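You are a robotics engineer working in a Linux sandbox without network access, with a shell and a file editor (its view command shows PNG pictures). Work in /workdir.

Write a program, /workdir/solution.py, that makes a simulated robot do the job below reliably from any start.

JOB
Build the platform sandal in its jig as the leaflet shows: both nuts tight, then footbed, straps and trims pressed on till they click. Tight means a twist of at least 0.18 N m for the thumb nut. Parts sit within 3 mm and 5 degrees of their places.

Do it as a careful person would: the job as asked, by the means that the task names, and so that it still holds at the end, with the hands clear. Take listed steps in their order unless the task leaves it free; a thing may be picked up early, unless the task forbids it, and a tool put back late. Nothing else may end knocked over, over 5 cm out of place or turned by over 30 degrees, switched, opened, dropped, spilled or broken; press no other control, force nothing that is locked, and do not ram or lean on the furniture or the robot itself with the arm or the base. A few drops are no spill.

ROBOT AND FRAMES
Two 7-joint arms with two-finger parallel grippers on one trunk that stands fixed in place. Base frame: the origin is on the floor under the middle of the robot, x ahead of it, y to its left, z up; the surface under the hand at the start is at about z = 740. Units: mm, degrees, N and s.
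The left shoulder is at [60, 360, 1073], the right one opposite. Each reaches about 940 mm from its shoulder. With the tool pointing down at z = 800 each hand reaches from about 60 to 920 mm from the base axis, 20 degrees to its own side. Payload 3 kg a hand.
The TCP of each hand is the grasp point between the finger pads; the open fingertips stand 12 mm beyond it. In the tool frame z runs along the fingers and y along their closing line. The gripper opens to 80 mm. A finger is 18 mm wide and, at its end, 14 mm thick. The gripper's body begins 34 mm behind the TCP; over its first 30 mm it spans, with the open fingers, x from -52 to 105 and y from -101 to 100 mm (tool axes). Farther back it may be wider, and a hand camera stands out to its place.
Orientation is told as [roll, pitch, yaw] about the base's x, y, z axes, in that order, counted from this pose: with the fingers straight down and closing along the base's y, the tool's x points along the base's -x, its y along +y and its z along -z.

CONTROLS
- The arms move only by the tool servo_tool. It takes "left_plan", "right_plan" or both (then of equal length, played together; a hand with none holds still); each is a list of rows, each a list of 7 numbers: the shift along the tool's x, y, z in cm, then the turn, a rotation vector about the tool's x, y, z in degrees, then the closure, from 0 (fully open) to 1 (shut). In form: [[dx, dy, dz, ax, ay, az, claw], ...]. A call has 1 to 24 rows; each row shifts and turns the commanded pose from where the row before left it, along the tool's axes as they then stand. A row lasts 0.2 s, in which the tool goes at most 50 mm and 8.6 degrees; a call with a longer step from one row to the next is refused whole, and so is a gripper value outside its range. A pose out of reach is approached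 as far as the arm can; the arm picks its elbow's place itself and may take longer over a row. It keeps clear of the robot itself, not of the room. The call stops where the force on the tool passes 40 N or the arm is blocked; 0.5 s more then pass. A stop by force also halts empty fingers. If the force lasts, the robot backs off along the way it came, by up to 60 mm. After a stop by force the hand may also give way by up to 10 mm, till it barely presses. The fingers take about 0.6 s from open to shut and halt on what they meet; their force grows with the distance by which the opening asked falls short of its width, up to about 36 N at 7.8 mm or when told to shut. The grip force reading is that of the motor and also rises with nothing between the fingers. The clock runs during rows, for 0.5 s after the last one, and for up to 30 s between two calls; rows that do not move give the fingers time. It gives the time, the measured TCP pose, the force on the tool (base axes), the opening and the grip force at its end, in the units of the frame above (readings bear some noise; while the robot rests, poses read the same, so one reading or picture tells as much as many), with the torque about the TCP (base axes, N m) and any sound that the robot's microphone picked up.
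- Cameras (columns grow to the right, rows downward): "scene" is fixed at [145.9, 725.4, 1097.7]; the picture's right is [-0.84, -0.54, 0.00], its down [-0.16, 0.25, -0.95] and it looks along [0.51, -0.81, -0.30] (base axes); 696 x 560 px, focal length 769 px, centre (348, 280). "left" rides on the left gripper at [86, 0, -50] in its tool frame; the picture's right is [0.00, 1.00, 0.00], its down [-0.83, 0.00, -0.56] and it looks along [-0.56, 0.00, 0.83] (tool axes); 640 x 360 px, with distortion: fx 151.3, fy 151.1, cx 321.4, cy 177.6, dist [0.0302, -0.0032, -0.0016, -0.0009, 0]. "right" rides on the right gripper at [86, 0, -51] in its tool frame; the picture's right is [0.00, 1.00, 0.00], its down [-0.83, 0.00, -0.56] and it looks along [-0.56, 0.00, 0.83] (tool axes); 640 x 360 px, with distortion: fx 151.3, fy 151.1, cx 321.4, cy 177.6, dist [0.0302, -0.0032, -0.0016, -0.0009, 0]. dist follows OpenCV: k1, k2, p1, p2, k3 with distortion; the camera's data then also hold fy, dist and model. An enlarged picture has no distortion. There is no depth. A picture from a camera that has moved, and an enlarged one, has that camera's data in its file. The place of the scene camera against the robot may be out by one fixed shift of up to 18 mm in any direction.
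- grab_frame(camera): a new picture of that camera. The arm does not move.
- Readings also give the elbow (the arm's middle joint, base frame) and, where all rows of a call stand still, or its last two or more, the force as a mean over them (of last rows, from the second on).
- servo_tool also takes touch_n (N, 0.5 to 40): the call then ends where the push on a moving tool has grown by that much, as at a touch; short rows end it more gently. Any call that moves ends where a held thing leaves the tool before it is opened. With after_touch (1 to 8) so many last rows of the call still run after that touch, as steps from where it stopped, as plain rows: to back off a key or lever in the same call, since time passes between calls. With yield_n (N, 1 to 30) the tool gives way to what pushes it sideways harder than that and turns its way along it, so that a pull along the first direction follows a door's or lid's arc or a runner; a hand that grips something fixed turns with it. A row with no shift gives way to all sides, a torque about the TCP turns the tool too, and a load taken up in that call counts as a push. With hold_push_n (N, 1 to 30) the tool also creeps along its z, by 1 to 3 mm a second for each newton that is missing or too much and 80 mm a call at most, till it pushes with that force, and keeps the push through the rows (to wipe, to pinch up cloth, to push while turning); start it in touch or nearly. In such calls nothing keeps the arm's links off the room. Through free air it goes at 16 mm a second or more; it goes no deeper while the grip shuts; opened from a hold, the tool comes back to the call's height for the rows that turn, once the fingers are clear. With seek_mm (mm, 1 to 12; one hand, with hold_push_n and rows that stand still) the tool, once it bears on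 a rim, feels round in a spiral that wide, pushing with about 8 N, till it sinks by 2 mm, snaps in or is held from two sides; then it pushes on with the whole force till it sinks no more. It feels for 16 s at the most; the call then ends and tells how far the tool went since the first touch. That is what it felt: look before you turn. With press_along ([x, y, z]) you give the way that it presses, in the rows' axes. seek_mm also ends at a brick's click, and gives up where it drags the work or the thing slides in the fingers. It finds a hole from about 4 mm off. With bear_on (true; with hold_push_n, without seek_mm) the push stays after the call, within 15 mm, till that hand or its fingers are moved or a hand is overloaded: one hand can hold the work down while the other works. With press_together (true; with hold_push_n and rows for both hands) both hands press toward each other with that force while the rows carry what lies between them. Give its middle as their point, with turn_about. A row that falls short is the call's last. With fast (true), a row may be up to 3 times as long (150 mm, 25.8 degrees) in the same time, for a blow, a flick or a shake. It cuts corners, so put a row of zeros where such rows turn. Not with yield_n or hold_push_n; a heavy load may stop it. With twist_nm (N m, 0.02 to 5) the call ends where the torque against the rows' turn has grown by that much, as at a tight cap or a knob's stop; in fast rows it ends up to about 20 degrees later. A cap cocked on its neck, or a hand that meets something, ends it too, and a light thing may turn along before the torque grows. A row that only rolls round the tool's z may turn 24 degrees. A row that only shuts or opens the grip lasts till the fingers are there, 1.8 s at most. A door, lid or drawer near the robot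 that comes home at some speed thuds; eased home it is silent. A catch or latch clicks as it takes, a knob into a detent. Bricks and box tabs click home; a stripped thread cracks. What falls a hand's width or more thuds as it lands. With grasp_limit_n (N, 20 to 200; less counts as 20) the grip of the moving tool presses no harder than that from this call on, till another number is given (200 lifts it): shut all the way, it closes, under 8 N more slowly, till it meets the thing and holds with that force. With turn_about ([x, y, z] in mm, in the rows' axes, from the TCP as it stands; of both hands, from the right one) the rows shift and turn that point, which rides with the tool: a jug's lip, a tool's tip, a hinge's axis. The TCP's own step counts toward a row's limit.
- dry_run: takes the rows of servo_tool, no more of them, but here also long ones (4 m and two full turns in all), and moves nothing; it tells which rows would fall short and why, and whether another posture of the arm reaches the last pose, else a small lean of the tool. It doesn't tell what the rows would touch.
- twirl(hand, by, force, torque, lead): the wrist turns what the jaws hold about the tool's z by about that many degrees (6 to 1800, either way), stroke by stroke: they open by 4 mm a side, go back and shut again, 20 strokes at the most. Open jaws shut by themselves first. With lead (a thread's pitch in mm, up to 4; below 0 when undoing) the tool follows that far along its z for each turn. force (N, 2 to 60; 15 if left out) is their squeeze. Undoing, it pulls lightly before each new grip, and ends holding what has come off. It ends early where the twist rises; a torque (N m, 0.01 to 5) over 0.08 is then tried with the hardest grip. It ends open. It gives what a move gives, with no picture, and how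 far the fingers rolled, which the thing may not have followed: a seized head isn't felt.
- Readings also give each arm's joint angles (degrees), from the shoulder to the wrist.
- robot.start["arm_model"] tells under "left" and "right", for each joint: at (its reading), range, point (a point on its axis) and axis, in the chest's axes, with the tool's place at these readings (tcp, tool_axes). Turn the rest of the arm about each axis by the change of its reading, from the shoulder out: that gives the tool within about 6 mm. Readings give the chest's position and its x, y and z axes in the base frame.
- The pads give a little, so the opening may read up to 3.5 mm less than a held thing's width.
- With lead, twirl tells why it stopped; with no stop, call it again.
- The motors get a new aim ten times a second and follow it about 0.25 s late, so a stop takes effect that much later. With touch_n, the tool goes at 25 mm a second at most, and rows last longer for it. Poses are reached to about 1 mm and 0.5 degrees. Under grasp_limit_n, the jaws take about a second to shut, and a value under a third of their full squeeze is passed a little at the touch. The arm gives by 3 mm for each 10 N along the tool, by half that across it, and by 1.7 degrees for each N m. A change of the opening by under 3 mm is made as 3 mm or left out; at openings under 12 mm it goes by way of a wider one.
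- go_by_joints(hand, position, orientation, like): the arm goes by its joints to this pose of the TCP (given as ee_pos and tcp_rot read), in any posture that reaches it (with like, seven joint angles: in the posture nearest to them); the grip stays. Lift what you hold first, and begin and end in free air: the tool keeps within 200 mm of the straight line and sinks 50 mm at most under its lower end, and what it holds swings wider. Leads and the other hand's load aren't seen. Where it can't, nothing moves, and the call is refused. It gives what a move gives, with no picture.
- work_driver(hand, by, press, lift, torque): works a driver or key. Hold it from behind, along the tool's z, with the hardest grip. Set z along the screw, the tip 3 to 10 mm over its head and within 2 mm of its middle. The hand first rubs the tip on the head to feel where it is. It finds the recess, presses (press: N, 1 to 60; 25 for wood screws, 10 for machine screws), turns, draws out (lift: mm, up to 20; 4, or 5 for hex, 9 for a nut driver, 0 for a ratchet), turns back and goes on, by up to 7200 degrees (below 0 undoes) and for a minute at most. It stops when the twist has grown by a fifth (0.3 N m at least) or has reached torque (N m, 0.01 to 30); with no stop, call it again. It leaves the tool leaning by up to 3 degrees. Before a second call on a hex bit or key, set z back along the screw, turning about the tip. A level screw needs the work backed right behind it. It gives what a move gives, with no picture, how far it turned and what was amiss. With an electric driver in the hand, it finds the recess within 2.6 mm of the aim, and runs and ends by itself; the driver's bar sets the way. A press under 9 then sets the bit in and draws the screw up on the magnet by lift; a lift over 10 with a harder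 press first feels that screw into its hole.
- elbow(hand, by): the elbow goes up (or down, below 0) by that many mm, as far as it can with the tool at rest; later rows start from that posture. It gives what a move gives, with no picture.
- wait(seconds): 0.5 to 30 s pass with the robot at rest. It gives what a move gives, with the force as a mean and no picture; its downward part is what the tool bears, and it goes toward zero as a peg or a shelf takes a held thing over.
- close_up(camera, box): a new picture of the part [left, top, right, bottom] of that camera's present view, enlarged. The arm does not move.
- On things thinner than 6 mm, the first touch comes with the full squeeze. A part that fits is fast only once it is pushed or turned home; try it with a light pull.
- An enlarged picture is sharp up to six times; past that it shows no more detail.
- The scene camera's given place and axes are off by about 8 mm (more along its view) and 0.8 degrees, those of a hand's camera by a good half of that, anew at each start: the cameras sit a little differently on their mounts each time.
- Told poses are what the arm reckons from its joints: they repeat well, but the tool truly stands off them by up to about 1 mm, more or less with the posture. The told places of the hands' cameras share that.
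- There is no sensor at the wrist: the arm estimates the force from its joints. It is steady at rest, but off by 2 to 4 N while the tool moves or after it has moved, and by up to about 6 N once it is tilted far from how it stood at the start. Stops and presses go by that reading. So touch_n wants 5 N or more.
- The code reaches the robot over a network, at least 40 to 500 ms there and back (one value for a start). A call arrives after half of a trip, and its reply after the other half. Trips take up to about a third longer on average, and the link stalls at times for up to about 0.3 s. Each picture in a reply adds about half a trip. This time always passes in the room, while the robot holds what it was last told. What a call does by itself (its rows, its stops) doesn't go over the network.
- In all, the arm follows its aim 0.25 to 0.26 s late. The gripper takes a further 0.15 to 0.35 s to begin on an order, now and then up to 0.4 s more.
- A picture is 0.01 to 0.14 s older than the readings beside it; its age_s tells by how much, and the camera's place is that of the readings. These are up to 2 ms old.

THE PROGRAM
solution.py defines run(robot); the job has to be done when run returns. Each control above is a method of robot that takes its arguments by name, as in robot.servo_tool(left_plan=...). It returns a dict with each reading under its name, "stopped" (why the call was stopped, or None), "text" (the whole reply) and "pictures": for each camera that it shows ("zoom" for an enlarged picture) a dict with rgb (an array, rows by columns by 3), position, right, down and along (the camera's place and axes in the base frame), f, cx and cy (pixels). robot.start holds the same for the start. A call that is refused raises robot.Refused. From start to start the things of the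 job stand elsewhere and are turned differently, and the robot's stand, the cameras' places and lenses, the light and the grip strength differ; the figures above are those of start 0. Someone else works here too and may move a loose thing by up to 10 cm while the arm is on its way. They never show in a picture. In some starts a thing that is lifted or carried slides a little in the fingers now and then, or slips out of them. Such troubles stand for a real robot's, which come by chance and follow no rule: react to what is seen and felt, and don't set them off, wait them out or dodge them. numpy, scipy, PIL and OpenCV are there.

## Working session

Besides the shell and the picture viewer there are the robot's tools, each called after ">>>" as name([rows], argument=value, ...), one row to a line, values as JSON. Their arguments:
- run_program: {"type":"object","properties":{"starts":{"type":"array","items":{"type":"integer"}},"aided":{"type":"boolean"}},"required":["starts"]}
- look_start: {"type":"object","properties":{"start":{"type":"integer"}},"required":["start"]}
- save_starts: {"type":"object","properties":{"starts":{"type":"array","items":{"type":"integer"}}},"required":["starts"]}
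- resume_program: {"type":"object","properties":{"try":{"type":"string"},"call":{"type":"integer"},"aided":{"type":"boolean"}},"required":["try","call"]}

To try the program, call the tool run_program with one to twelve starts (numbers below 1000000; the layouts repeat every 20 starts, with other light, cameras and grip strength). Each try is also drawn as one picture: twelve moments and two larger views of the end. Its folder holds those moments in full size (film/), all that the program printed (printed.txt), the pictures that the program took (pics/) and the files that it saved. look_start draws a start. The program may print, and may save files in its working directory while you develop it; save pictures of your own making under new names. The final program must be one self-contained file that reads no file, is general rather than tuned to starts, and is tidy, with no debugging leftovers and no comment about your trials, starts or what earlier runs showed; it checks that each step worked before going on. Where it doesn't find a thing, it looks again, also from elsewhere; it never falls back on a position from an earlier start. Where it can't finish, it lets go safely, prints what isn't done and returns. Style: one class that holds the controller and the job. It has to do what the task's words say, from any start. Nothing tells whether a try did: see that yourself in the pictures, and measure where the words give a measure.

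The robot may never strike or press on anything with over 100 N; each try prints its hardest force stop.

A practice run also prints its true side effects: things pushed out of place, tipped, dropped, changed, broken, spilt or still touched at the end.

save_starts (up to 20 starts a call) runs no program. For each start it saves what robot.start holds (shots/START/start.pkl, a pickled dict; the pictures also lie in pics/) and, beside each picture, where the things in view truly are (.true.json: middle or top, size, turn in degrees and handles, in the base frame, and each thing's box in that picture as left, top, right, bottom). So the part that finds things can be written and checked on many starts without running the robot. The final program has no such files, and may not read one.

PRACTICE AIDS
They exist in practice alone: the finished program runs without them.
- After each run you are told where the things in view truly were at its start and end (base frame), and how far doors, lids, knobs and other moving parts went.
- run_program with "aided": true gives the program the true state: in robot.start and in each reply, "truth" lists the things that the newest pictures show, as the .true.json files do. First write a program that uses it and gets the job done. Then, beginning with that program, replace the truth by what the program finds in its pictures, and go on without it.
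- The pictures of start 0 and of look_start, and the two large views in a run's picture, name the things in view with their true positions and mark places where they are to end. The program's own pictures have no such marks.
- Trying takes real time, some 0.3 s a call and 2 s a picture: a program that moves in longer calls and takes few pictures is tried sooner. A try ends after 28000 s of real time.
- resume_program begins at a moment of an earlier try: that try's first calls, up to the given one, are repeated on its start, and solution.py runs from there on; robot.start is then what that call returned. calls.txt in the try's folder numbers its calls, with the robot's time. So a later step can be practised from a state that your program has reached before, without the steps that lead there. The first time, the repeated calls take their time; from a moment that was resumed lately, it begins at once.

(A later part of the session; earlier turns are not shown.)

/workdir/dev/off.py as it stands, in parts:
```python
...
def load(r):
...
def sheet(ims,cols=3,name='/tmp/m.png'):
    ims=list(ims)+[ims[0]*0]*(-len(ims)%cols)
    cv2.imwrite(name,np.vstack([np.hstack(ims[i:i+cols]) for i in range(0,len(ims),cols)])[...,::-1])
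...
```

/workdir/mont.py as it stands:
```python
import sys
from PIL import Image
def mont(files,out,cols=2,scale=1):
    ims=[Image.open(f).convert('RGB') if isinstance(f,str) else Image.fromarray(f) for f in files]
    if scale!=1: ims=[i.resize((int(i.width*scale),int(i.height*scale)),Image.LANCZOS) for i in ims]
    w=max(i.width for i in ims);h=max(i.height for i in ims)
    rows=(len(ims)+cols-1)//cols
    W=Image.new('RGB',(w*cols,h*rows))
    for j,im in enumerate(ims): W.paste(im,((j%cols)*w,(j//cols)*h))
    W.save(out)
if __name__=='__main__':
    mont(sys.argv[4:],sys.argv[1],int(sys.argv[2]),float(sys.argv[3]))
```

```bash
cd /workdir/dev; cat > /tmp/a.py <<'E'
from off import *
log,V=load('026_start53')
for e in log:
    if 'control' in e and 258<=e['n']<=300 and e['control']!='close_up':
        r=e['reply']
        print(e['n'],e['control'],{k:(len(v) if 'plan' in k else v) for k,v in e['args'].items()},r.get('left_ee_pos'),r.get('left_tcp_rot'),r.get('left_ft_force'),r.get('left_ft_torque'),r.get('left_grip_width'),np.round(r.get('left_joint angles',[0])).tolist(),(r.get('stopped') or '')[:400] if e['n'] in (263,268) else (r.get('stopped') or '')[:40])
E
python - < /tmp/a.py; for s in 49 50 54; do echo == $s; grep -n "STEP 4" -A42 ../runs/026_start$s/notes.txt | cut -c1-150 | head -60; done
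```

```text
259 servo_tool {'left_plan': 14} [579.7, 2.4, 856.1] [-0.1, 0.0, -90.0] [-0.1, 0.4, -1.2] [-0.09, 0.0, 0.13] 55.6 [12.0, 33.0, 23.0, 109.0, -19.0, 42.0, -43.0] 
261 servo_tool {'left_plan': 3} [580.0, 2.3, 845.2] [0.0, 0.1, -89.5] [0.5, -0.3, 0.3] [0.0, 0.01, 0.19] 55.6 [13.0, 34.0, 23.0, 108.0, -20.0, 41.0, -42.0] 
262 servo_tool {'left_plan': 5, 'touch_n': 6} [579.6, 2.0, 830.2] [-0.1, 0.1, -89.5] [0.1, 0.0, 4.5] [0.08, 0.21, 0.11] 55.6 [13.0, 36.0, 22.0, 108.0, -20.0, 40.0, -42.0] 
263 servo_tool {'left_plan': 5, 'touch_n': 14} [579.2, 1.7, 828.1] [-0.1, 0.0, -89.6] [-0.9, 1.0, 3.2] [-0.05, 0.0, 0.09] 55.6 [14.0, 36.0, 22.0, 108.0, -20.0, 40.0, -42.0] stopped in row 4 (left hand): the force on the tool passed its limit at 40 N (the readings are from after the stop); the commanded pose is now the measured one
264 servo_tool {'left_plan': 3} [580.3, 2.1, 845.7] [-0.1, 0.1, -89.5] [0.3, 0.1, -0.6] [-0.04, 0.05, 0.03] 55.6 [13.0, 34.0, 23.0, 108.0, -19.0, 41.0, -43.0] 
265 servo_tool {'left_plan': 1} [579.4, 1.6, 855.3] [-0.1, 0.1, -89.5] [0.8, -0.8, -1.2] [0.04, 0.06, 0.04] 55.6 [13.0, 33.0, 23.0, 108.0, -19.0, 42.0, -43.0] 
267 servo_tool {'left_plan': 3} [579.3, 1.5, 844.8] [-0.1, 0.1, -89.5] [0.8, -0.3, 0.4] [0.07, 0.03, 0.2] 55.6 [13.0, 34.0, 23.0, 108.0, -20.0, 41.0, -42.0] 
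268 servo_tool {'left_plan': 5, 'touch_n': 6} [579.2, 1.5, 833.3] [0.3, 0.3, -89.6] [-0.3, 0.2, 0.0] [-0.05, -0.12, 0.09] 55.6 [14.0, 36.0, 22.0, 108.0, -20.0, 40.0, -42.0] stopped in row 5 (left hand): the force on the tool passed its limit at 40 N (the readings are from after the stop); the commanded pose is now the measured one
269 servo_tool {'left_plan': 6, 'touch_n': 14} [579.2, 2.5, 824.8] [0.3, 0.2, -89.6] [1.4, -0.3, 0.6] [0.08, 0.03, 0.07] 55.6 [14.0, 36.0, 22.0, 108.0, -21.0, 39.0, -41.0] stopped in row 5 (left hand): the force 
270 servo_tool {'left_plan': 3} [579.5, 1.5, 846.7] [0.3, 0.2, -89.6] [0.8, -0.1, -1.4] [-0.03, -0.06, -0.01] 55.6 [13.0, 34.0, 23.0, 109.0, -20.0, 41.0, -42.0] 
271 servo_tool {'left_plan': 1} [579.3, 1.3, 854.8] [-0.1, 0.0, -89.6] [-0.1, -0.3, -1.8] [0.11, -0.06, -0.01] 55.6 [13.0, 33.0, 23.0, 108.0, -19.0, 42.0, -43.0] 
273 servo_tool {'left_plan': 3} [579.9, 0.8, 844.3] [-0.3, 0.4, -89.6] [0.1, 0.8, -0.6] [-0.14, -0.01, 0.21] 55.6 [13.0, 35.0, 23.0, 108.0, -20.0, 42.0, -42.0] 
274 servo_tool {'left_plan': 4, 'touch_n': 6} [579.3, 1.0, 834.0] [-0.4, 0.4, -89.6] [-0.7, 0.5, 1.7] [0.06, 0.05, 0.08] 55.6 [14.0, 36.0, 22.0, 108.0, -20.0, 41.0, -42.0] stopped in row 4 (left hand): the force 
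275 servo_tool {'left_plan': 6, 'touch_n': 14} [579.3, 1.0, 832.1] [-0.4, 0.4, -89.6] [0.5, -1.0, -0.1] [0.16, 0.03, 0.08] 55.6 [14.0, 36.0, 22.0, 108.0, -20.0, 41.0, -42.0] stopped in row 3 (left hand): the force 
276 servo_tool {'left_plan': 2} [579.5, 0.7, 845.7] [-0.4, 0.4, -89.6] [0.6, -0.1, -1.1] [-0.02, 0.05, -0.07] 55.6 [13.0, 34.0, 23.0, 108.0, -19.0, 42.0, -42.0] 
277 servo_tool {'left_plan': 1} [580.3, 1.7, 856.1] [0.2, 0.2, -89.5] [1.4, -0.3, -2.4] [0.02, 0.03, -0.03] 55.6 [13.0, 33.0, 23.0, 108.0, -19.0, 42.0, -43.0] 
279 servo_tool {'left_plan': 3} [580.7, 2.5, 844.9] [0.4, 0.3, -89.6] [0.1, 0.1, -0.1] [0.03, 0.03, 0.19] 55.6 [13.0, 34.0, 22.0, 108.0, -20.0, 41.0, -42.0] 
280 servo_tool {'left_plan': 5, 'touch_n': 6} [580.8, 2.2, 831.2] [0.1, 0.6, -89.6] [-7.6, 5.5, 16.5] [-0.21, 0.18, 0.01] 55.6 [14.0, 36.0, 22.0, 108.0, -21.0, 40.0, -42.0] 
281 servo_tool {'left_plan': 5, 'touch_n': 14} [579.8, 2.2, 828.4] [0.1, 0.6, -89.6] [-0.2, -0.8, 0.4] [0.06, -0.08, 0.14] 55.6 [14.0, 36.0, 22.0, 108.0, -21.0, 40.0, -42.0] stopped in row 4 (left hand): the force 
282 servo_tool {'left_plan': 3} [580.5, 3.0, 845.4] [0.1, 0.7, -89.6] [0.3, 0.0, -2.0] [0.04, -0.09, 0.05] 55.6 [13.0, 34.0, 22.0, 108.0, -20.0, 42.0, -42.0] 
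283 servo_tool {'left_plan': 1} [579.8, 0.4, 855.9] [-0.4, 0.4, -89.6] [0.3, 0.1, -0.8] [0.06, -0.05, 0.08] 55.6 [13.0, 34.0, 23.0, 108.0, -19.0, 43.0, -43.0] 
285 servo_tool {'left_plan': 3} [578.9, 0.7, 845.5] [0.1, 0.7, -89.6] [0.8, 0.2, -0.2] [0.02, 0.02, 0.1] 55.6 [14.0, 34.0, 22.0, 108.0, -20.0, 42.0, -42.0] 
286 servo_tool {'left_plan': 5, 'touch_n': 6} [578.3, 1.2, 831.2] [0.1, 0.8, -89.5] [1.0, 0.7, -0.3] [-0.02, 0.09, 0.15] 55.6 [14.0, 36.0, 22.0, 108.0, -21.0, 40.0, -41.0] stopped in row 5 (left hand): the force 
287 servo_tool {'left_plan': 5, 'touch_n': 14} [578.3, 0.6, 831.3] [0.0, 0.7, -89.6] [1.0, -0.9, -0.4] [0.09, 0.07, 0.14] 55.6 [14.0, 36.0, 22.0, 108.0, -21.0, 40.0, -42.0] stopped in row 3 (left hand): the force 
288 servo_tool {'left_plan': 3} [578.8, 1.5, 847.5] [0.1, 0.8, -89.6] [0.1, -0.5, -1.7] [0.06, 0.03, -0.02] 55.6 [14.0, 34.0, 22.0, 108.0, -20.0, 42.0, -42.0] 
289 servo_tool {'left_plan': 1} [579.8, 2.4, 855.7] [0.0, 0.7, -89.6] [0.2, -0.3, -0.9] [-0.01, 0.0, -0.04] 55.6 [13.0, 33.0, 23.0, 108.0, -19.0, 43.0, -42.0] 
291 servo_tool {'left_plan': 3} [581.0, 0.7, 844.2] [0.4, 1.1, -89.5] [-0.3, -0.1, 0.9] [0.02, 0.07, 0.16] 55.6 [14.0, 35.0, 22.0, 108.0, -20.0, 42.0, -42.0] 
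292 servo_tool {'left_plan': 4, 'touch_n': 6} [581.6, 0.3, 839.0] [0.5, 0.9, -89.6] [-6.3, 4.4, 15.0] [0.07, 0.13, 0.01] 55.6 [14.0, 35.0, 22.0, 108.0, -21.0, 41.0, -42.0] stopped in row 4 (left hand): the force 
293 servo_tool {'left_plan': 2} [580.9, 1.1, 839.8] [0.4, 1.0, -89.6] [0.3, -0.8, -1.3] [0.12, 0.04, 0.09] 55.6 [14.0, 35.0, 22.0, 108.0, -21.0, 41.0, -42.0] 
294 servo_tool {'left_plan': 3} [579.7, 1.4, 856.3] [0.0, 0.7, -89.6] [-0.5, 0.2, -0.1] [-0.02, -0.12, 0.25] 55.6 [13.0, 33.0, 23.0, 108.0, -19.0, 43.0, -42.0] 
296 servo_tool {'left_plan': 3} [579.6, 2.9, 844.7] [0.0, 0.7, -89.6] [0.2, 0.3, 0.3] [0.04, 0.0, 0.16] 55.6 [13.0, 34.0, 22.0, 108.0, -20.0, 42.0, -42.0] 
297 servo_tool {'left_plan': 5, 'touch_n': 6} [579.0, 3.3, 829.4] [0.3, 1.0, -89.6] [0.3, -0.1, -0.7] [0.07, 0.08, 0.16] 55.6 [14.0, 36.0, 21.0, 108.0, -21.0, 40.0, -41.0] 
298 servo_tool {'left_plan': 5, 'touch_n': 14} [578.8, 3.6, 820.6] [0.3, 1.1, -89.6] [0.7, 0.6, -0.2] [0.0, 0.04, 0.1] 55.6 [15.0, 37.0, 21.0, 108.0, -22.0, 39.0, -41.0] stopped in row 5 (left hand): the force 
299 servo_tool {'left_plan': 1} [579.4, 2.9, 822.2] [0.3, 1.0, -89.7] [-0.3, -0.2, -0.5] [0.05, -0.14, 0.1] 73.7 [15.0, 37.0, 21.0, 108.0, -21.0, 40.0, -41.0] 
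300 servo_tool {'left_plan': 5} [578.3, 1.6, 921.3] [0.3, 1.0, -89.7] [0.6, 0.5, -1.4] [-0.06, 0.09, 0.0] 73.7 [12.0, 26.0, 25.0, 108.0, -16.0, 49.0, -45.0] 
== 49
90:306 t634 STEP 4 blue layer 
91-310 t645   inspect [0.77, 0.77, 0.84, 0.78, 0.77, 0.85] [-2.8 -0.5  0.1] [ 0.  -0.  -0.5]
92-312 t647   inspect [0.73, 0.73, 0.84, 0.73, 0.73, 0.84] [-0.5 -0.   0.1] [ 0.  -0.  -0.1]
93-313 t650   feel 10 False [0.8 0.6 1.3] [-0.5, -2.7, 5.9] None
94-313 t650 drag blue layer left way [ 26.6 -86.4  -0.2] slant 0 0
95-314 t651   feel 5 True [0.7 0.6 9.3] [-0.2, -1.7, 1.3] None
96-318 t659   inspect [0.24, 0.21, 0.22, 0.8, 0.81, 0.82] [-19.4  24.7  -0. ] [ 0.  -0.   0.6]
97-321 t663   inspect [0.9, 0.9, 0.91, 0.9, 0.9, 0.91] [-0.8  0.8 -0.1] [0. 0. 0.]
98-323 t665   inspect [0.87, 0.87, 0.89, 0.88, 0.88, 0.89] [0.8 0.2 0.3] [0.  0.  0.2]
99-324 t668    ! servo_tool  stopped in row 9 (left hand): the force on the tool passed its limit at 40 N (the readings are from after the stop); the 
100-324 t668   feel 10 True [-0.4  0.6  0.1] [0.2, -0.5, 0.9] None
101-324 t668 take blue layer left w 57 [ 625.  248.  764.    0.   -0. -192.] cost 3.5
102-327 t671   load q0.80 [-0.2 -1.3 -0.1] [-0.4 -0.1 -0.4] gap 55.7
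103-329 t676   load q0.79 [-1.   0.2  1. ] [0.  4.3 0.5] gap 55.4
104-331 t679   feel 6 False [-0.  -0.4  1.8] [-5.9, 4.5, 13.4] None
105-331 t679    hop 0 [0. 0. 0.] [ -1.3  -0.1 -11.8] 11.8 False
106-332 t681    ! servo_tool  stopped in row 4 (left hand): the force on the tool passed its limit at 40 N (the readings are from after the stop); the
107-332 t681   feel 14 True [-0.8  0.5 11.4] [-1.1, -1.0, -0.2] None
108-335 t683   load q0.80 [-0.   0.  -0.7] [ 0.5 -0.2  0.1] gap 55.7
109-337 t687    ! servo_tool  stopped in row 4 (left hand): the force on the tool passed its limit at 40 N (the readings are from after the stop); the
110-337 t687   feel 6 True [-0.3 -0.5  2.2] [-1.7, -0.1, 0.5] None
111-337 t687    hop 1 [ 0.4 -0.5 -0. ] [ -0.9  -0.8 -12.2] 12.2 False
112-338 t688    ! servo_tool  stopped in row 2 (left hand): the force on the tool passed its limit at 40 N (the readings are from after the stop); the
113-338 t688   feel 14 True [-0.9  0.1 14. ] [-0.3, 0.1, 0.7] None
114-341 t690   load q0.80 [ 0.   0.1 -0.3] [0.5 0.2 0. ] gap 55.7
115-343 t694   feel 6 False [-0.   0.3 -0.1] [-0.8, 0.9, 2.8] None
116-343 t694    hop 2 [-0.9  0.1  0.1] [-1.4  0.2 -9.9] 9.9 False
117-344 t696    ! servo_tool  stopped in row 5 (left hand): the force on the tool passed its limit at 40 N (the readings are from after the stop); the
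118-344 t696   feel 14 True [-1.1  1.2  3.3] [-1.1, -1.3, -1.1] None
119-349 t700   sight blue layer q0.48 [2.4 0.3 1.4] [ 1.1  0.2 -0.6]
120-352 t703   sight blue layer q0.35 [1.5 0.2 1. ] [ 0.4 -0.4 -1.6]
121-352 t703 TROUBLE ['attempt', 'carry_out', 'carry_out', 'finish'] Trouble('the blue layer does not sit as it should')
122:352 t703 STEP 4 blue layer AGAIN
123-359 t711   sight blue layer q0.35 [1.4 0.5 1.2] [-0.  -0.9 -2.2]
124-360 t711   sight blue layer q0.35 [ 0.2  0.3 -0.3] [ 0.3  1.3 -2. ]
125-361 t711   sight blue layer q0.33 [-1.   0.4 -1. ] [ 0.2  1.2 -0.6]
126-362 t711   sight blue layer q0.23 [-1.5 -0.1 -0.7] [0.2 2.  0.7]
127-363 t711   sight blue layer q0.30 [ 1.5 -0.  -0.6] [-1.3  1.   2.1]
128-490 t937 survey [('nut', 568, 86, 755, 0.85), ('nut', 659, 85, 755, 0.83), ('but', 412, -240, 745, 0.82), ('dai', 672, -110, 757, 0.82), ('foo', 6
129-495 t951   inspect [0.84, 0.84, 0.85, 0.5, 0.49, 0.52] [ 0.5 -0.3 -0.1] [ 0.  -0.   0.6]
130-497 t953   inspect [0.82, 0.83, 0.86, 0.45, 0.44, 0.45] [ 1.   0.6 -0.1] [ 0.  -0.   0.1]
131-498 t956   feel 10 False [ 0.3 -0.1 -0.7] [-0.3, -1.5, -1.8] None
132-498 t956 take blue layer right w 57 [592. -99. 837.  -1.  29.  90.] cost 4.3
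133-501 t959   load q0.87 [ 0.6 -0.3 -0.5] [ 1.5 -0.6  0.5] gap 55.7
134-503 t961   load q0.91 [ 0.1 -0.2  0. ] [-0.1 -0.1  0.1] gap 55.7
135-505 t964   feel 6 False [-0.2  0.4 -0.6] [-0.9, -1.6, 0.9] None
136-505 t964    hop 0 [0. 0. 0.] [-0.3  0.4 -9.4] 9.4 False
137-506 t966   feel 14 True [-0.1 -0.   2. ] [-0.5, -1.3, 0.2] None
138-511 t970   sight blue layer q0.81 [-0.9  0.  -0.4] [-0.4  0.1  0.3]
139-511 t970 STEP 5 nut 
140-514 t977   inspect [0.9, 0.9, 0.91, 0.89, 0.9, 0.92] [-0.5  0.4  0.1] [ 0.  -0.   2.3]
141-516 t979   inspect [0.83, 0.83, 0.93, 0.81, 0.81, 0.93] [0.8 0.7 0.2] [ 0.  -0.   0.7]
142-517 t982   feel 10 False [ 0.9  0.4 -0. ] [-0.1, 0.8, -0.1] None
143-517 t982 take nut right w 26.0 [569.  87. 764.   0.  -0.  66.] cost 5.5
144-520 t985   load q0.95 [ 1.4 -0.6 -0.7] [ 0.2  0.  -0.1] gap 25.1
145-522 t988   sight blue layer q0.65 [-0.7 -0.4 -0.4] [ 0.   0.1 -0. ]
146-524 t990   load q0.94 [ 0.4 -0.  -0.2] [ 0.2 -0.2  0. ] gap 25.1
147-526 t993   feel 6 True [0.  0.2 9.7] [-0.2, -0.3, 0.6] None
148-526 t993    hop 0 [0. 0. 0.] [-0.   0.3 -8.7] 8.7 False
149-527 t1057    twirl  [ 580.4 -151.8  835.9]
== 50
46:159 t240 STEP 4 blue layer 
47-163 t263   inspect [0.9, 0.9, 0.93, 0.89, 0.89, 0.93] [-0.2  0.8  0.1] [ 0.   0.  -0.1]
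48-165 t265   inspect [0.9, 0.9, 0.92, 0.89, 0.89, 0.92] [ 0.1 -0.7  0.1] [ 0.   0.  -0.1]
49-166 t267   feel 10 False [-0.4  0.5 -0.6] [0.2, -0.2, 0.1] None
50-166 t267 take nut right w 26.0 [ 675. -117.  767.   11.   11.  135.] cost 6.5
51-169 t270   load q0.97 [ 0.7  0.6 -1.3] [ 0.1 -0.4 -0. ] gap 25.1
52-169 t270 set_down [ 654. -245.  767.   11.   11.  135.]
53-171 t275   feel 6 True [-0.8 -0.1  0.8] [1.4, -0.5, -0.4] None
54-177 t289   inspect [0.93, 0.93, 0.94, 0.93, 0.93, 0.94] [-0.2 -2.6 -0.1] [ 0.  0. -0.]
55-179 t291   inspect [0.92, 0.93, 0.93, 0.93, 0.93, 0.93] [ 0.4 -0.1 -0. ] [0.  0.  0.1]
56-180 t294   feel 10 False [-0.2  0.5 -0.9] [0.0, 1.3, 2.5] None
57-180 t294 take blue layer left w 57 [625. 369. 765.  -0.   0.  -0.] cost 3.9
58-183 t297   load q0.81 [-0.5 -0.6 -1.3] [ 0.3 -0.   0. ] gap 55.6
59-185 t302   load q0.87 [ 0.1 -0.1  0. ] [-0.3 -0.  -0.1] gap 55.6
60-187 t305   feel 6 False [0.1 0.9 0.3] [-9.8, 7.1, 22.2] None
61-187 t305    hop 0 [0. 0. 0.] [  0.9   0.1 -10.3] 10.3 False
62-188 t307   feel 14 False [-0.4  0.8  0.8] [-7.1, 6.0, 17.0] None
63-193 t311   sight blue layer q0.34 [0.7 0.7 1.8] [-0.2 -0.2 -1.1]
64-196 t314   sight blue layer q0.40 [ 2.3 -0.   0.6] [-0.5 -0.4 -0.1]
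65-196 t314 TROUBLE ['attempt', 'carry_out', 'carry_out', 'finish'] Trouble('the blue layer does not sit as it should')
66:196 t314 STEP 4 blue layer AGAIN
67-203 t322   sight blue layer q0.40 [ 2.4 -0.1  0.9] [-0.8 -0.6 -0.3]
68-204 t322   sight blue layer q0.49 [2.6 1.2 0.4] [-0.4  0.9 -0.2]
69-205 t322   sight blue layer q0.58 [ 1.1 -0.6  6.6] [-1.6 -1.6 -0.5]
70-206 t322   sight blue layer q0.85 [-0.3  1.6  5.8] [ 0.1  0.5 -0.2]
71-207 t322   sight blue layer q0.86 [-0.3  1.6  0.5] [ 0.2  0.8 -0.2]
72-207 t322 PRESS_ON
73-211 t334    ! servo_tool  stopped in row 11 (right hand): the force on the tool passed its limit at 40 N (the readings are from after the stop); th
74-211 t334   feel 15 True [-0.1 -0.5 15.8] [0.0, 0.9, 0.5] None
75-212 t336    ! servo_tool  stopped in row 2 (right hand): the force on the tool passed its limit at 40 N (the readings are from after the stop); the
76-212 t336 TROUBLE ['take_up', 'press_on', 'press_on', 'move'] Trouble('the right arm did not get through (stopped in row 2 (right hand): the force o
77:212 t336 STEP 4 blue layer AGAIN
78-214 t337    ! servo_tool  stopped in row 1 (right hand): the force on the tool passed its limit at 40 N (the readings are from after the stop); the
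79-221 t351   sight blue layer q0.43 [ 0.9 -0.2 -0.5] [-0.5 -0.5  0.3]
80-222 t351   sight blue layer q0.42 [-0.1 -0.6  0.3] [-0.5 -0.5  0.7]
81-223 t351   sight blue layer q0.43 [ 0.6 -1.8  3.4] [-1.4 -0.6  0.2]
82-224 t351   sight blue layer q0.70 [1.9 1.5 4.3] [-0.3  0.3 -1.9]
83-225 t351   sight blue layer q0.82 [1.2 1.9 0.3] [ 0.3  1.4 -1.6]
84-225 t351 PRESS_ON
85-229 t363    ! servo_tool  stopped in row 12 (right hand): the force on the tool passed its limit at 40 N (the readings are from after the stop); th
86-229 t363   feel 15 True [ 1.  -0.6 14.8] [-0.1, -0.1, 0.0] None
87-233 t366   sight blue layer q0.00 [-2.4 -1.1 -1. ] [ 0.3 -0.1 -0.6]
88-236 t368   sight blue layer q0.00 [-2.1 -1.5 -0.5] [ 0.3 -0.6 -0.4]
89-236 t368 TROUBLE ['attempt', 'attempt', 'take_up', 'finish'] Trouble('the blue layer does not sit as it should')
90:236 t368 STEP 4 blue layer AGAIN
91-244 t384   sight blue layer q0.00 [-1.1 -2.   0.5] [-0.7  0.9 -1.2]
92-245 t384   sight blue layer q0.00 [-1.4 -1.4 -0.5] [ 1.5 -0.9 -1.3]
93-246 t384   sight blue layer q0.00 [-2.1 -1.8 -1.2] [-1.5  0.1 -1.8]
94-247 t384   sight blue layer q0.00 [0.3 0.4 0.9] [ 1.  -0.5 -0.4]
95-248 t384   sight blue layer q0.00 [ 0.1 -0.4 -0.1] [-0.4  0.7  0.1]
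96-324 t516 survey [('nut', 654, -246, 756, 0.89), ('ins', 780, -73, 763, 0.9), ('dai', 697, -1, 758, 0.82), ('nut', 695, 66, 756, 0.78), ('foo', 656,
97-329 t535   inspect [0.7, 0.71, 0.77, 0.42, 0.41, 0.42] [1.6 0.6 0.1] [-0.  -0.  -0.5]
98-331 t537   inspect [0.66, 0.66, 0.68, 0.37, 0.38, 0.47] [-0.6 -1.1  0.1] [-0.  -0.   0.1]
99-332 t540   feel 10 False [-0.7  0.5 -0.4] [1.0, 1.6, 0.5] None
100-332 t540 drag blue layer left way [ 44.6 174.2  -7.8] slant 24 2
101-333 t541   feel 5 True [-0.5  0.4  2.4] [0.1, 2.4, -0.2] None
102-338 t555   inspect [0.36, 0.42, 0.51, 0.8, 0.79, 0.84] [-0.7 11.6  0. ] [-0. -0. -5.]
103-341 t559   inspect [0.92, 0.92, 0.93, 0.92, 0.92, 0.93] [-0.1 -0.7 -0.1] [-0.  -0.  -0.1]
104-343 t560   inspect [0.91, 0.9, 0.91, 0.91, 0.9, 0.91] [ 0.  -0.5  0.2] [-0. -0.  0.]
105-344 t563   feel 10 False [ 0.4 -0.4  0.1] [-0.5, 0.2, 1.3] None
== 54
64:192 t315 STEP 4 blue layer 
65-197 t327   inspect [0.92, 0.92, 0.92, 0.91, 0.92, 0.92] [-1.9 -0.7 -0.1] [-0.  -0.  -0.3]
66-199 t328   inspect [0.89, 0.89, 0.9, 0.89, 0.89, 0.9] [0.2 0.3 0.1] [-0. -0.  0.]
67-200 t332   feel 10 False [-1.1 -1.3  0.4] [-0.1, -0.9, 0.6] None
68-200 t332 take blue layer left w 57 [625. 320. 763.  -0.  -0.  -0.] cost 4.1
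69-203 t335   load q0.86 [-1.2 -0.3 -0.1] [ 0.2 -0.3 -0.2] gap 55.5
70-204 t337    ! servo_tool thud stopped in row 6 (left hand): the held thing left the tool; the commanded pose is now the measured one
71-204 t337 TROUBLE ['carry_out', 'lower', 'travel', 'move'] Trouble('the left arm did not get through (stopped in row 6 (left hand): the held thing l
72:204 t337 STEP 4 blue layer AGAIN
73-205 t338 TROUBLE ['attempt', 'free_hands', 'move', 'check_hold'] Slip('the blue layer has slipped out of the fingers')
74:205 t338 STEP 4 blue layer AGAIN
75-212 t346   sight blue layer q0.00 [-0.9 -1.5 -0.6] [-0.6  1.8 -0. ]
76-213 t346   sight blue layer q0.00 [-0.7 -0.8 -0.2] [ 0.9 -0.8 -0.6]
77-214 t346   sight blue layer q0.00 [-1.4 -0.9 -1.7] [-0.9 -0.6 -0.7]
78-215 t346   sight blue layer q0.00 [-2.3  0.1 -2. ] [ 0.4 -1.  -0.6]
79-216 t346   sight blue layer q0.00 [ 0.5 -0.2  0.2] [0.  0.2 0.3]
80-254 t420 survey [('ins', 768, -117, 762, 0.88), ('toe', 763, -24, 778, 0.84), ('dai', 654, 132, 756, 0.77), ('nut', 689, -170, 755, 0.74), ('nut', 
81-257 t454   inspect [0.76, 0.79, 0.89, 0.83, 0.83, 0.89] [ 1.4 -0.7 -1.5] [-4.4 -0.2  1.5]
82-259 t456   inspect [0.83, 0.83, 0.86, 0.78, 0.78, 0.87] [ 0.   0.2 -0. ] [0.  0.  0.6]
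83-260 t458   feel 10 False [ 0.1 -0.2 -0.3] [-0.7, 0.9, 0.1] None
84-260 t458 take button right w 22.0 [567. 133. 764. -10.  -4. 108.] cost 6.5
85-263 t460   load q0.80 [-1.5 -0.2 -0. ] [0.2 0.2 0. ] gap 20.5
86-263 t460 set_down [ 565. -296.  765.  -11.   11.   45.]
87-265 t467   feel 6 True [ 1.6 -0.4  0.1] [-1.7, 0.4, 0.1] None
88-271 t474   inspect [0.91, 0.9, 0.91, 0.91, 0.9, 0.91] [-1.1 -0.5 -0.1] [-0.  -0.  -0.2]
89-273 t476   inspect [0.87, 0.87, 0.89, 0.87, 0.87, 0.89] [ 0.4 -0.1 -0.1] [-0. -0. -0.]
90-274 t479   feel 10 False [-0.4  1.5  0.3] [0.5, -0.8, -0.1] None
91-274 t479 take blue layer left w 57 [618. 265. 763.  -0.  -0. -15.] cost 2.8
92-277 t483   load q0.86 [-0.7 -0.4 -0.1] [ 0.1 -0.1  0.1] gap 55.5
93-279 t486   load q0.83 [-0.1 -0.   0.2] [-0.2 -0.   0. ] gap 55.5
94-281 t490   feel 6 False [-0.1  1.3  0.1] [-8.4, 4.4, 15.3] None
95-281 t490    hop 0 [0. 0. 0.] [  1.3  -0.1 -10.1] 10.1 False
96-282 t491    ! servo_tool  stopped in row 4 (left hand): the force on the tool passed its limit at 40 N (the readings are from after the stop); the 
97-282 t491   feel 14 True [-1.1  0.8 10.7] [0.5, -1.8, 0.8] None
98-285 t493   load q0.84 [ 0.1 -0.  -0.3] [-0.2 -0.2  0.1] gap 55.5
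99-287 t496   feel 6 False [-0.2  0.1  1.6] [0.5, -1.9, 0.7] None
100-287 t496    hop 1 [ 0.4 -0.5  0. ] [  0.7  -0.7 -11.6] 11.6 False
101-288 t497    ! servo_tool  stopped in row 3 (left hand): the force on the tool passed its limit at 40 N (the readings are from after the stop); the
102-288 t497   feel 14 True [-0.4  0.  12.5] [-0.6, -0.9, -1.5] None
103-291 t499   load q0.84 [0. 0. 0.] [-0.1 -0.4  0.1] gap 55.5
104-293 t502   feel 6 True [ 0.4 -0.6 11.2] [0.3, -0.8, -0.7] None
105-293 t502    hop 2 [-0.9  0.1 -0. ] [ -1.2   0.4 -21.2] 21.2 False
106-296 t504   load q0.84 [ 0.  -0.  -0.1] [ 0. -0.  0.] gap 55.5
107-298 t507   feel 6 False [-0.6  0.8 -0.1] [1.1, -1.0, 0.0] None
108-298 t507    hop 3 [0.9 0.7 0. ] [ 1.8 -0.  -9.8] 9.9 False
109-299 t508    ! servo_tool  stopped in row 4 (left hand): the force on the tool passed its limit at 40 N (the readings are from after the stop); the
110-299 t508   feel 14 True [-1.2  0.9  8.4] [0.7, -1.8, 0.0] None
111-302 t510   load q0.84 [-0.4  0.   0.8] [0.  3.  0.1] gap 55.5
112-304 t514   feel 6 False [-0.4  0.1  0.9] [-9.6, 4.8, 17.9] None
113-304 t514    hop 4 [-0.2 -1.3  0. ] [ -0.5  -1.7 -10.9] 10.9 False
114-305 t515   feel 14 False [ 0.  -0.6  1.7] [-1.7, -1.8, 4.9] None
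115-310 t519   sight blue layer q0.88 [-1.  -0.4 -0.5] [-0.   0.4 -0.1]
116-310 t519 STEP 5 nut 
```

```bash
cd /workdir/dev; ls ../runs/026_start53 ../runs/026_start53/film; cat > /tmp/a.py <<'E'
from off import *
log,V=load('026_start53')
vs=[v for v in V if v.n in (258,260,266,272,303,306)]
sheet([cv2.resize(v.rgb,(640,360)) for v in vs],2)
r=[e for e in log if e.get('n')==263 and 'control' in e][0]
print(r['text']); print(r['reply'])
E
python - < /tmp/a.py
```

```text
../runs/026_start53:
calls.txt
film
film.png
log.pkl
notes.txt
pics
printed.txt
solution.py

../runs/026_start53/film:
00_0s.png
01_41s.png
02_89s.png
03_144s.png
04_223s.png
05_314s.png
06_403s.png
07_565s.png
08_851s.png
09_1124s.png
10_1316s.png
11_1464s.png
clock: 449.0
left_ee_pos: [579.2, 1.7, 828.1]
left_tcp_rot: [-0.1, 0.0, -89.6]
left_ft_force: [-0.9, 1.0, 3.2]
left_ft_torque: [-0.05, 0.0, 0.09]
left_grip_width: 55.6
left_gripper_force: 30.8
left_joint angles: [13.5, 36.3, 22.0, 108.1, -20.4, 39.5, -41.9]
left_elbow: [295.0, 272.0, 1282.2]
right_ee_pos: [620.6, -520.1, 1088.6]
right_tcp_rot: [0.2, -0.1, 0.1]
right_ft_force: [0.4, 0.3, 0.6]
right_ft_torque: [0.14, 0.13, -0.06]
right_grip_width: 73.7
right_gripper_force: 0.0
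right_joint angles: [11.6, 6.1, -28.6, 109.2, 3.4, 65.6, -18.4]
right_elbow: [171.0, -377.9, 1379.9]
left joints allow a turn about the tool's z of: [190.0, -210.0]
chest position: [-0.1, 0.0, 1073.2]
chest axes: [[1.0, 0.0, 0.0002], [0.0, 1.0, 0.0], [-0.0002, 0.0, 1.0]]
stops so far: 1, the hardest at 40 N
stopped in row 4 (left hand): the force on the tool passed its limit at 40 N (the readings are from after the stop); the commanded pose is now the measured one
{'stopped': 'stopped in row 4 (left hand): the force on the tool passed its limit at 40 N (the readings are from after the stop); the commanded pose is now the measured one', 'clock': 449.0, 'left_ee_pos': [579.2, 1.7, 828.1], 'left_tcp_rot': [-0.1, 0.0, -89.6], 'left_ft_force': [-0.9, 1.0, 3.2], 'left_ft_torque': [-0.05, 0.0, 0.09], 'left_grip_width': 55.6, 'left_gripper_force': 30.8, 'left_joint angles': [13.5, 36.3, 22.0, 108.1, -20.4, 39.5, -41.9], 'left_elbow': [295.0, 272.0, 1282.2], 'right_ee_pos': [620.6, -520.1, 1088.6], 'right_tcp_rot': [0.2, -0.1, 0.1], 'right_ft_force': [0.4, 0.3, 0.6], 'right_ft_torque': [0.14, 0.13, -0.06], 'right_grip_width': 73.7, 'right_gripper_force': 0.0, 'right_joint angles': [11.6, 6.1, -28.6, 109.2, 3.4, 65.6, -18.4], 'right_elbow': [171.0, -377.9, 1379.9], "left joints allow a turn about the tool's z of": [190.0, -210.0], 'chest position': [-0.1, 0.0, 1073.2], 'chest axes': [[1.0, 0.0, 0.0002], [0.0, 1.0, 0.0], [-0.0002, 0.0, 1.0]], 'stops so far': '1, the hardest at 40 N', 'stopped in row 4 (left hand)': 'the force on the tool passed its limit at 40 N (the readings are from after the stop); the commanded pose is now the measured one'}
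```

View /tmp/m.png

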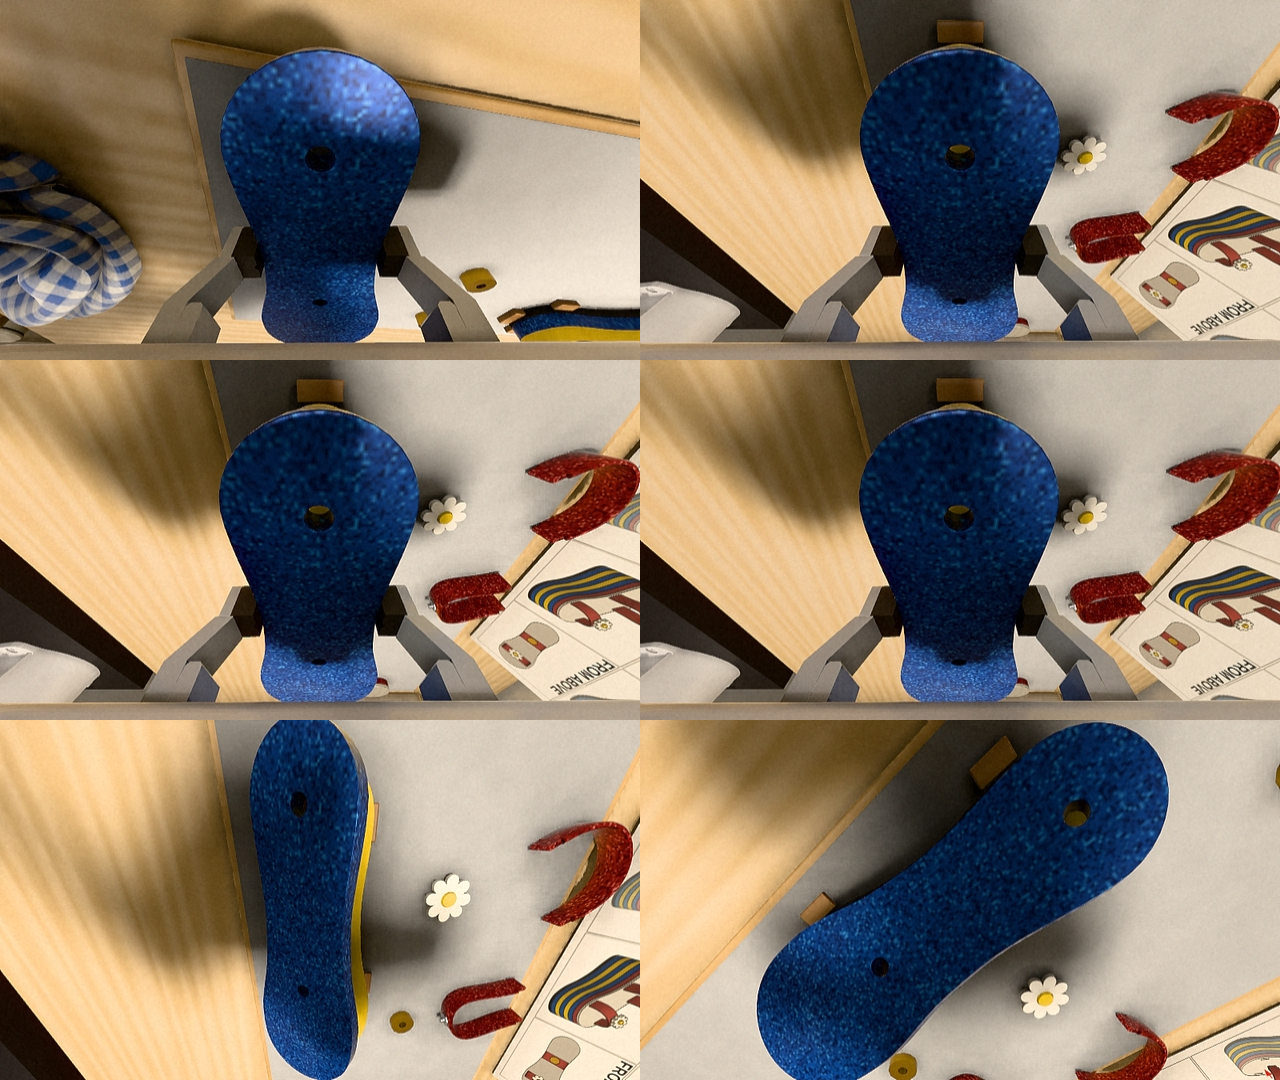

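```bash
cd /workdir/dev; cat > /tmp/a.py <<'E'
import glob,pickle,numpy as np
np.set_printoptions(precision=1,suppress=True,linewidth=200)
import re
for d in sorted(glob.glob('/workdir/runs/0[12]*')):
    try: txt=open(d+'/notes.txt').read()
    except: continue
    n=txt.count('passed its limit')
    if not n: continue
    log=pickle.load(open(d+'/log.pkl','rb'))
    step=None
    for e in log:
        if 'note' in e and e['note'].startswith('STEP'): step=e['note']
        if 'control' in e and 'passed its limit' in (e['reply'].get('stopped') or ''):
            h='left' if 'left_plan' in e['args'] else 'right';r=e['reply']
            print(d[-11:],e['n'],step,h,e['args'].get('touch_n'),r[h+'_ee_pos'],np.round(r[h+'_tcp_rot']).tolist(),np.round(r[h+'_joint angles']).astype(int).tolist())
s=pickle.load(open(sorted(glob.glob('/workdir/shots/*/start.pkl'))[0],'rb'))
print(s['arm_model']['left']['range'],s['arm_model']['right']['range'])
E
python - < /tmp/a.py
```

```text
021_start21 157 STEP 3 yellow layer  right None [655.0, -295.3, 762.5] [0.0, -0.0, 75.0] [43, 47, -36, 112, 46, 37, -98]
021_start27 283 STEP 3 yellow layer AGAIN right None [672.8, -208.4, 764.1] [0.0, -0.0, 15.0] [135, -83, -108, 101, -86, 71, 39]
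021_start27 333 STEP 3 yellow layer AGAIN right None [671.3, -205.8, 763.9] [0.0, 0.0, 164.0] [135, -83, -107, 101, -86, 72, -110]
023_start20 747 STEP 11 button  left None [411.1, -190.1, 752.5] [-0.0, 0.0, -61.0] [38, 49, 21, 100, -26, 36, 12]
023_start22 293 STEP 4 blue layer  left 20 [680.4, -92.1, 827.4] [-0.0, -1.0, -90.0] [19, 62, 28, 64, -27, 60, -44]
023_start22 299 STEP 4 blue layer  left 20 [680.1, -96.4, 827.8] [-0.0, -1.0, -90.0] [20, 62, 27, 63, -27, 60, -43]
023_start22 300 STEP 4 blue layer  left None [679.8, -95.4, 826.4] [-0.0, -1.0, -90.0] [20, 62, 27, 63, -27, 60, -43]
023_start39 350 STEP 7 footbed  right None [627.5, -532.6, 778.8] [0.0, 0.0, -89.0] [-1, 36, -15, 116, 18, 30, 60]
024_start31 249 STEP 0 blue layer AGAIN right None [655.4, -190.3, 844.3] [-1.0, 1.0, 105.0] [15, 30, 1, 113, -3, 36, -86]
024_start31 410 STEP 0 blue layer AGAIN right None [654.8, -188.4, 844.3] [-0.0, 1.0, 104.0] [4, 31, 12, 112, -12, 38, -80]
024_start31 570 STEP 0 blue layer AGAIN right None [655.1, -188.7, 844.4] [-0.0, 1.0, 104.0] [-5, 32, 22, 112, -19, 39, -75]
024_start31 698 STEP 0 blue layer AGAIN right 14 [628.4, -158.6, 823.1] [-2.0, 0.0, 90.0] [-7, 34, 26, 115, -27, 35, -52]
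024_start31 703 STEP 0 blue layer AGAIN right 6 [629.5, -156.7, 833.1] [-0.0, 0.0, 90.0] [-7, 33, 27, 114, -25, 38, -54]
024_start31 704 STEP 0 blue layer AGAIN right 14 [628.9, -156.8, 830.6] [-0.0, 0.0, 90.0] [-7, 34, 27, 114, -25, 38, -54]
024_start31 709 STEP 0 blue layer AGAIN right 6 [629.4, -158.9, 830.8] [0.0, 1.0, 90.0] [-7, 34, 27, 114, -25, 38, -54]
024_start31 710 STEP 0 blue layer AGAIN right 14 [629.3, -158.5, 826.8] [0.0, 1.0, 90.0] [-7, 34, 27, 114, -25, 38, -54]
024_start31 716 STEP 0 blue layer AGAIN right 14 [631.0, -156.7, 830.2] [0.0, 1.0, 90.0] [-7, 34, 27, 114, -25, 39, -54]
024_start31 721 STEP 0 blue layer AGAIN right 6 [628.2, -158.0, 835.8] [0.0, 1.0, 90.0] [-7, 33, 27, 114, -24, 39, -54]
024_start31 726 STEP 0 blue layer AGAIN right 6 [631.2, -159.5, 831.1] [0.0, 1.0, 90.0] [-7, 34, 27, 114, -25, 38, -54]
024_start31 727 STEP 0 blue layer AGAIN right 14 [630.6, -159.4, 824.6] [0.0, 1.0, 90.0] [-6, 34, 26, 114, -25, 38, -54]
024_start31 732 STEP 0 blue layer AGAIN right 6 [629.1, -156.3, 830.8] [0.0, 1.0, 90.0] [-6, 34, 26, 114, -24, 38, -54]
024_start31 733 STEP 0 blue layer AGAIN right 14 [629.2, -156.0, 830.3] [0.0, 1.0, 90.0] [-6, 34, 26, 114, -25, 38, -54]
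024_start31 738 STEP 0 blue layer AGAIN right 6 [629.5, -159.5, 836.7] [0.0, 1.0, 90.0] [-7, 33, 27, 114, -24, 39, -55]
024_start31 743 STEP 0 blue layer AGAIN right 6 [632.3, -157.3, 833.8] [0.0, 1.0, 90.0] [-6, 34, 26, 113, -24, 39, -54]
024_start31 744 STEP 0 blue layer AGAIN right 14 [631.3, -157.4, 830.6] [0.0, 1.0, 90.0] [-6, 34, 26, 114, -24, 39, -54]
024_start31 749 STEP 0 blue layer AGAIN right 6 [628.9, -156.9, 831.9] [1.0, 1.0, 90.0] [-6, 33, 26, 114, -24, 39, -54]
024_start31 750 STEP 0 blue layer AGAIN right 14 [628.2, -156.9, 829.7] [1.0, 1.0, 90.0] [-6, 34, 26, 114, -24, 39, -54]
024_start31 755 STEP 0 blue layer AGAIN right 6 [631.4, -160.5, 831.6] [0.0, 1.0, 90.0] [-6, 33, 26, 114, -24, 39, -55]
024_start31 756 STEP 0 blue layer AGAIN right 14 [631.0, -160.7, 831.1] [0.0, 1.0, 90.0] [-6, 33, 26, 114, -24, 38, -55]
024_start31 927 STEP 0 blue layer AGAIN right 14 [629.2, -159.7, 817.4] [-2.0, 1.0, 90.0] [-4, 34, 23, 116, -26, 33, -53]
024_start31 933 STEP 0 blue layer AGAIN right 14 [628.3, -159.8, 819.7] [-3.0, 2.0, 89.0] [-2, 33, 22, 116, -27, 33, -50]
025_start37 666 STEP 7 footbed AGAIN right None [787.1, -151.0, 776.4] [-0.0, -0.0, -178.0] [13, 61, 5, 67, -5, 52, -163]
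026_start49 126 STEP 0 blue layer  left None [617.8, 159.9, 762.5] [0.0, 0.0, -1.0] [19, 37, 1, 116, -1, 27, 20]
026_start49 324 STEP 4 blue layer  left 10 [624.9, 248.8, 762.3] [0.0, 0.0, 168.0] [-22, 42, 31, 117, -41, 32, -154]
026_start49 332 STEP 4 blue layer  left 14 [583.2, -98.2, 828.4] [-1.0, -4.0, -90.0] [20, 46, 24, 93, -19, 44, -39]
026_start49 337 STEP 4 blue layer  left 6 [583.2, -98.8, 830.5] [0.0, -4.0, -90.0] [21, 45, 23, 94, -20, 43, -38]
026_start49 338 STEP 4 blue layer  left 14 [582.6, -98.2, 830.3] [0.0, -4.0, -90.0] [21, 45, 23, 94, -20, 43, -38]
026_start49 344 STEP 4 blue layer  left 14 [582.9, -98.5, 819.3] [1.0, -4.0, -90.0] [21, 46, 23, 94, -20, 41, -38]
026_start49 758 STEP 11 button  left None [411.1, -240.7, 752.9] [0.0, -0.0, -90.0] [31, 60, 36, 86, -43, 47, -8]
026_start50 211 STEP 4 blue layer AGAIN right 15 [581.3, 0.4, 840.6] [0.0, 0.0, 120.0] [14, 35, 22, 108, -19, 41, -73]
026_start50 212 STEP 4 blue layer AGAIN right None [581.0, 0.2, 844.3] [0.0, 0.0, 120.0] [14, 35, 22, 108, -19, 41, -73]
026_start50 214 STEP 4 blue layer AGAIN right None [581.2, -0.1, 842.8] [0.0, 0.0, 120.0] [14, 35, 22, 108, -19, 41, -73]
026_start50 229 STEP 4 blue layer AGAIN right 15 [582.4, 0.3, 839.6] [0.0, -0.0, 120.0] [14, 35, 22, 108, -19, 41, -73]
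026_start50 352 STEP 4 blue layer AGAIN left 14 [580.6, 0.5, 824.2] [0.0, 0.0, -90.0] [10, 38, 26, 107, -25, 40, -39]
026_start50 357 STEP 4 blue layer AGAIN left 6 [580.7, 1.9, 826.5] [0.0, 0.0, -90.0] [10, 38, 26, 108, -25, 40, -39]
026_start50 358 STEP 4 blue layer AGAIN left 14 [580.1, 1.9, 829.0] [0.0, 0.0, -90.0] [10, 37, 26, 108, -25, 41, -39]
026_start50 496 STEP 7 footbed  right None [661.4, -370.9, 778.5] [0.0, 0.0, -90.0] [8, 37, -8, 114, 10, 30, 82]
026_start53 263 STEP 4 blue layer  left 14 [579.2, 1.7, 828.1] [-0.0, 0.0, -90.0] [14, 36, 22, 108, -20, 40, -42]
026_start53 268 STEP 4 blue layer  left 6 [579.2, 1.5, 833.3] [0.0, 0.0, -90.0] [14, 36, 22, 108, -20, 40, -42]
026_start53 269 STEP 4 blue layer  left 14 [579.2, 2.5, 824.8] [0.0, 0.0, -90.0] [14, 36, 22, 108, -21, 39, -41]
026_start53 274 STEP 4 blue layer  left 6 [579.3, 1.0, 834.0] [-0.0, 0.0, -90.0] [14, 36, 22, 108, -20, 41, -42]
026_start53 275 STEP 4 blue layer  left 14 [579.3, 1.0, 832.1] [-0.0, 0.0, -90.0] [14, 36, 22, 108, -20, 41, -42]
026_start53 281 STEP 4 blue layer  left 14 [579.8, 2.2, 828.4] [0.0, 1.0, -90.0] [14, 36, 22, 108, -21, 40, -42]
026_start53 286 STEP 4 blue layer  left 6 [578.3, 1.2, 831.2] [0.0, 1.0, -90.0] [14, 36, 22, 108, -21, 40, -41]
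026_start53 287 STEP 4 blue layer  left 14 [578.3, 0.6, 831.3] [0.0, 1.0, -90.0] [14, 36, 22, 108, -21, 40, -42]
026_start53 298 STEP 4 blue layer  left 14 [578.8, 3.6, 820.6] [0.0, 1.0, -90.0] [15, 37, 21, 108, -22, 39, -41]
026_start54 282 STEP 4 blue layer AGAIN left 14 [579.7, -46.6, 827.1] [0.0, 0.0, -90.0] [2, 47, 41, 99, -40, 49, -29]
026_start54 288 STEP 4 blue layer AGAIN left 14 [580.0, -47.0, 828.6] [-0.0, 0.0, -90.0] [3, 47, 40, 99, -39, 49, -29]
026_start54 299 STEP 4 blue layer AGAIN left 14 [580.3, -45.7, 824.4] [-0.0, 1.0, -90.0] [4, 47, 39, 98, -38, 49, -30]
[[-164.0, 164.0], [-99.0, 99.0], [-164.0, 164.0], [6.0, 174.0], [-164.0, 164.0], [-33.0, 179.0], [-209.0, 119.0]] [[-164.0, 164.0], [-99.0, 99.0], [-164.0, 164.0], [6.0, 174.0], [-164.0, 164.0], [-33.0, 179.0], [-209.0, 119.0]]
```

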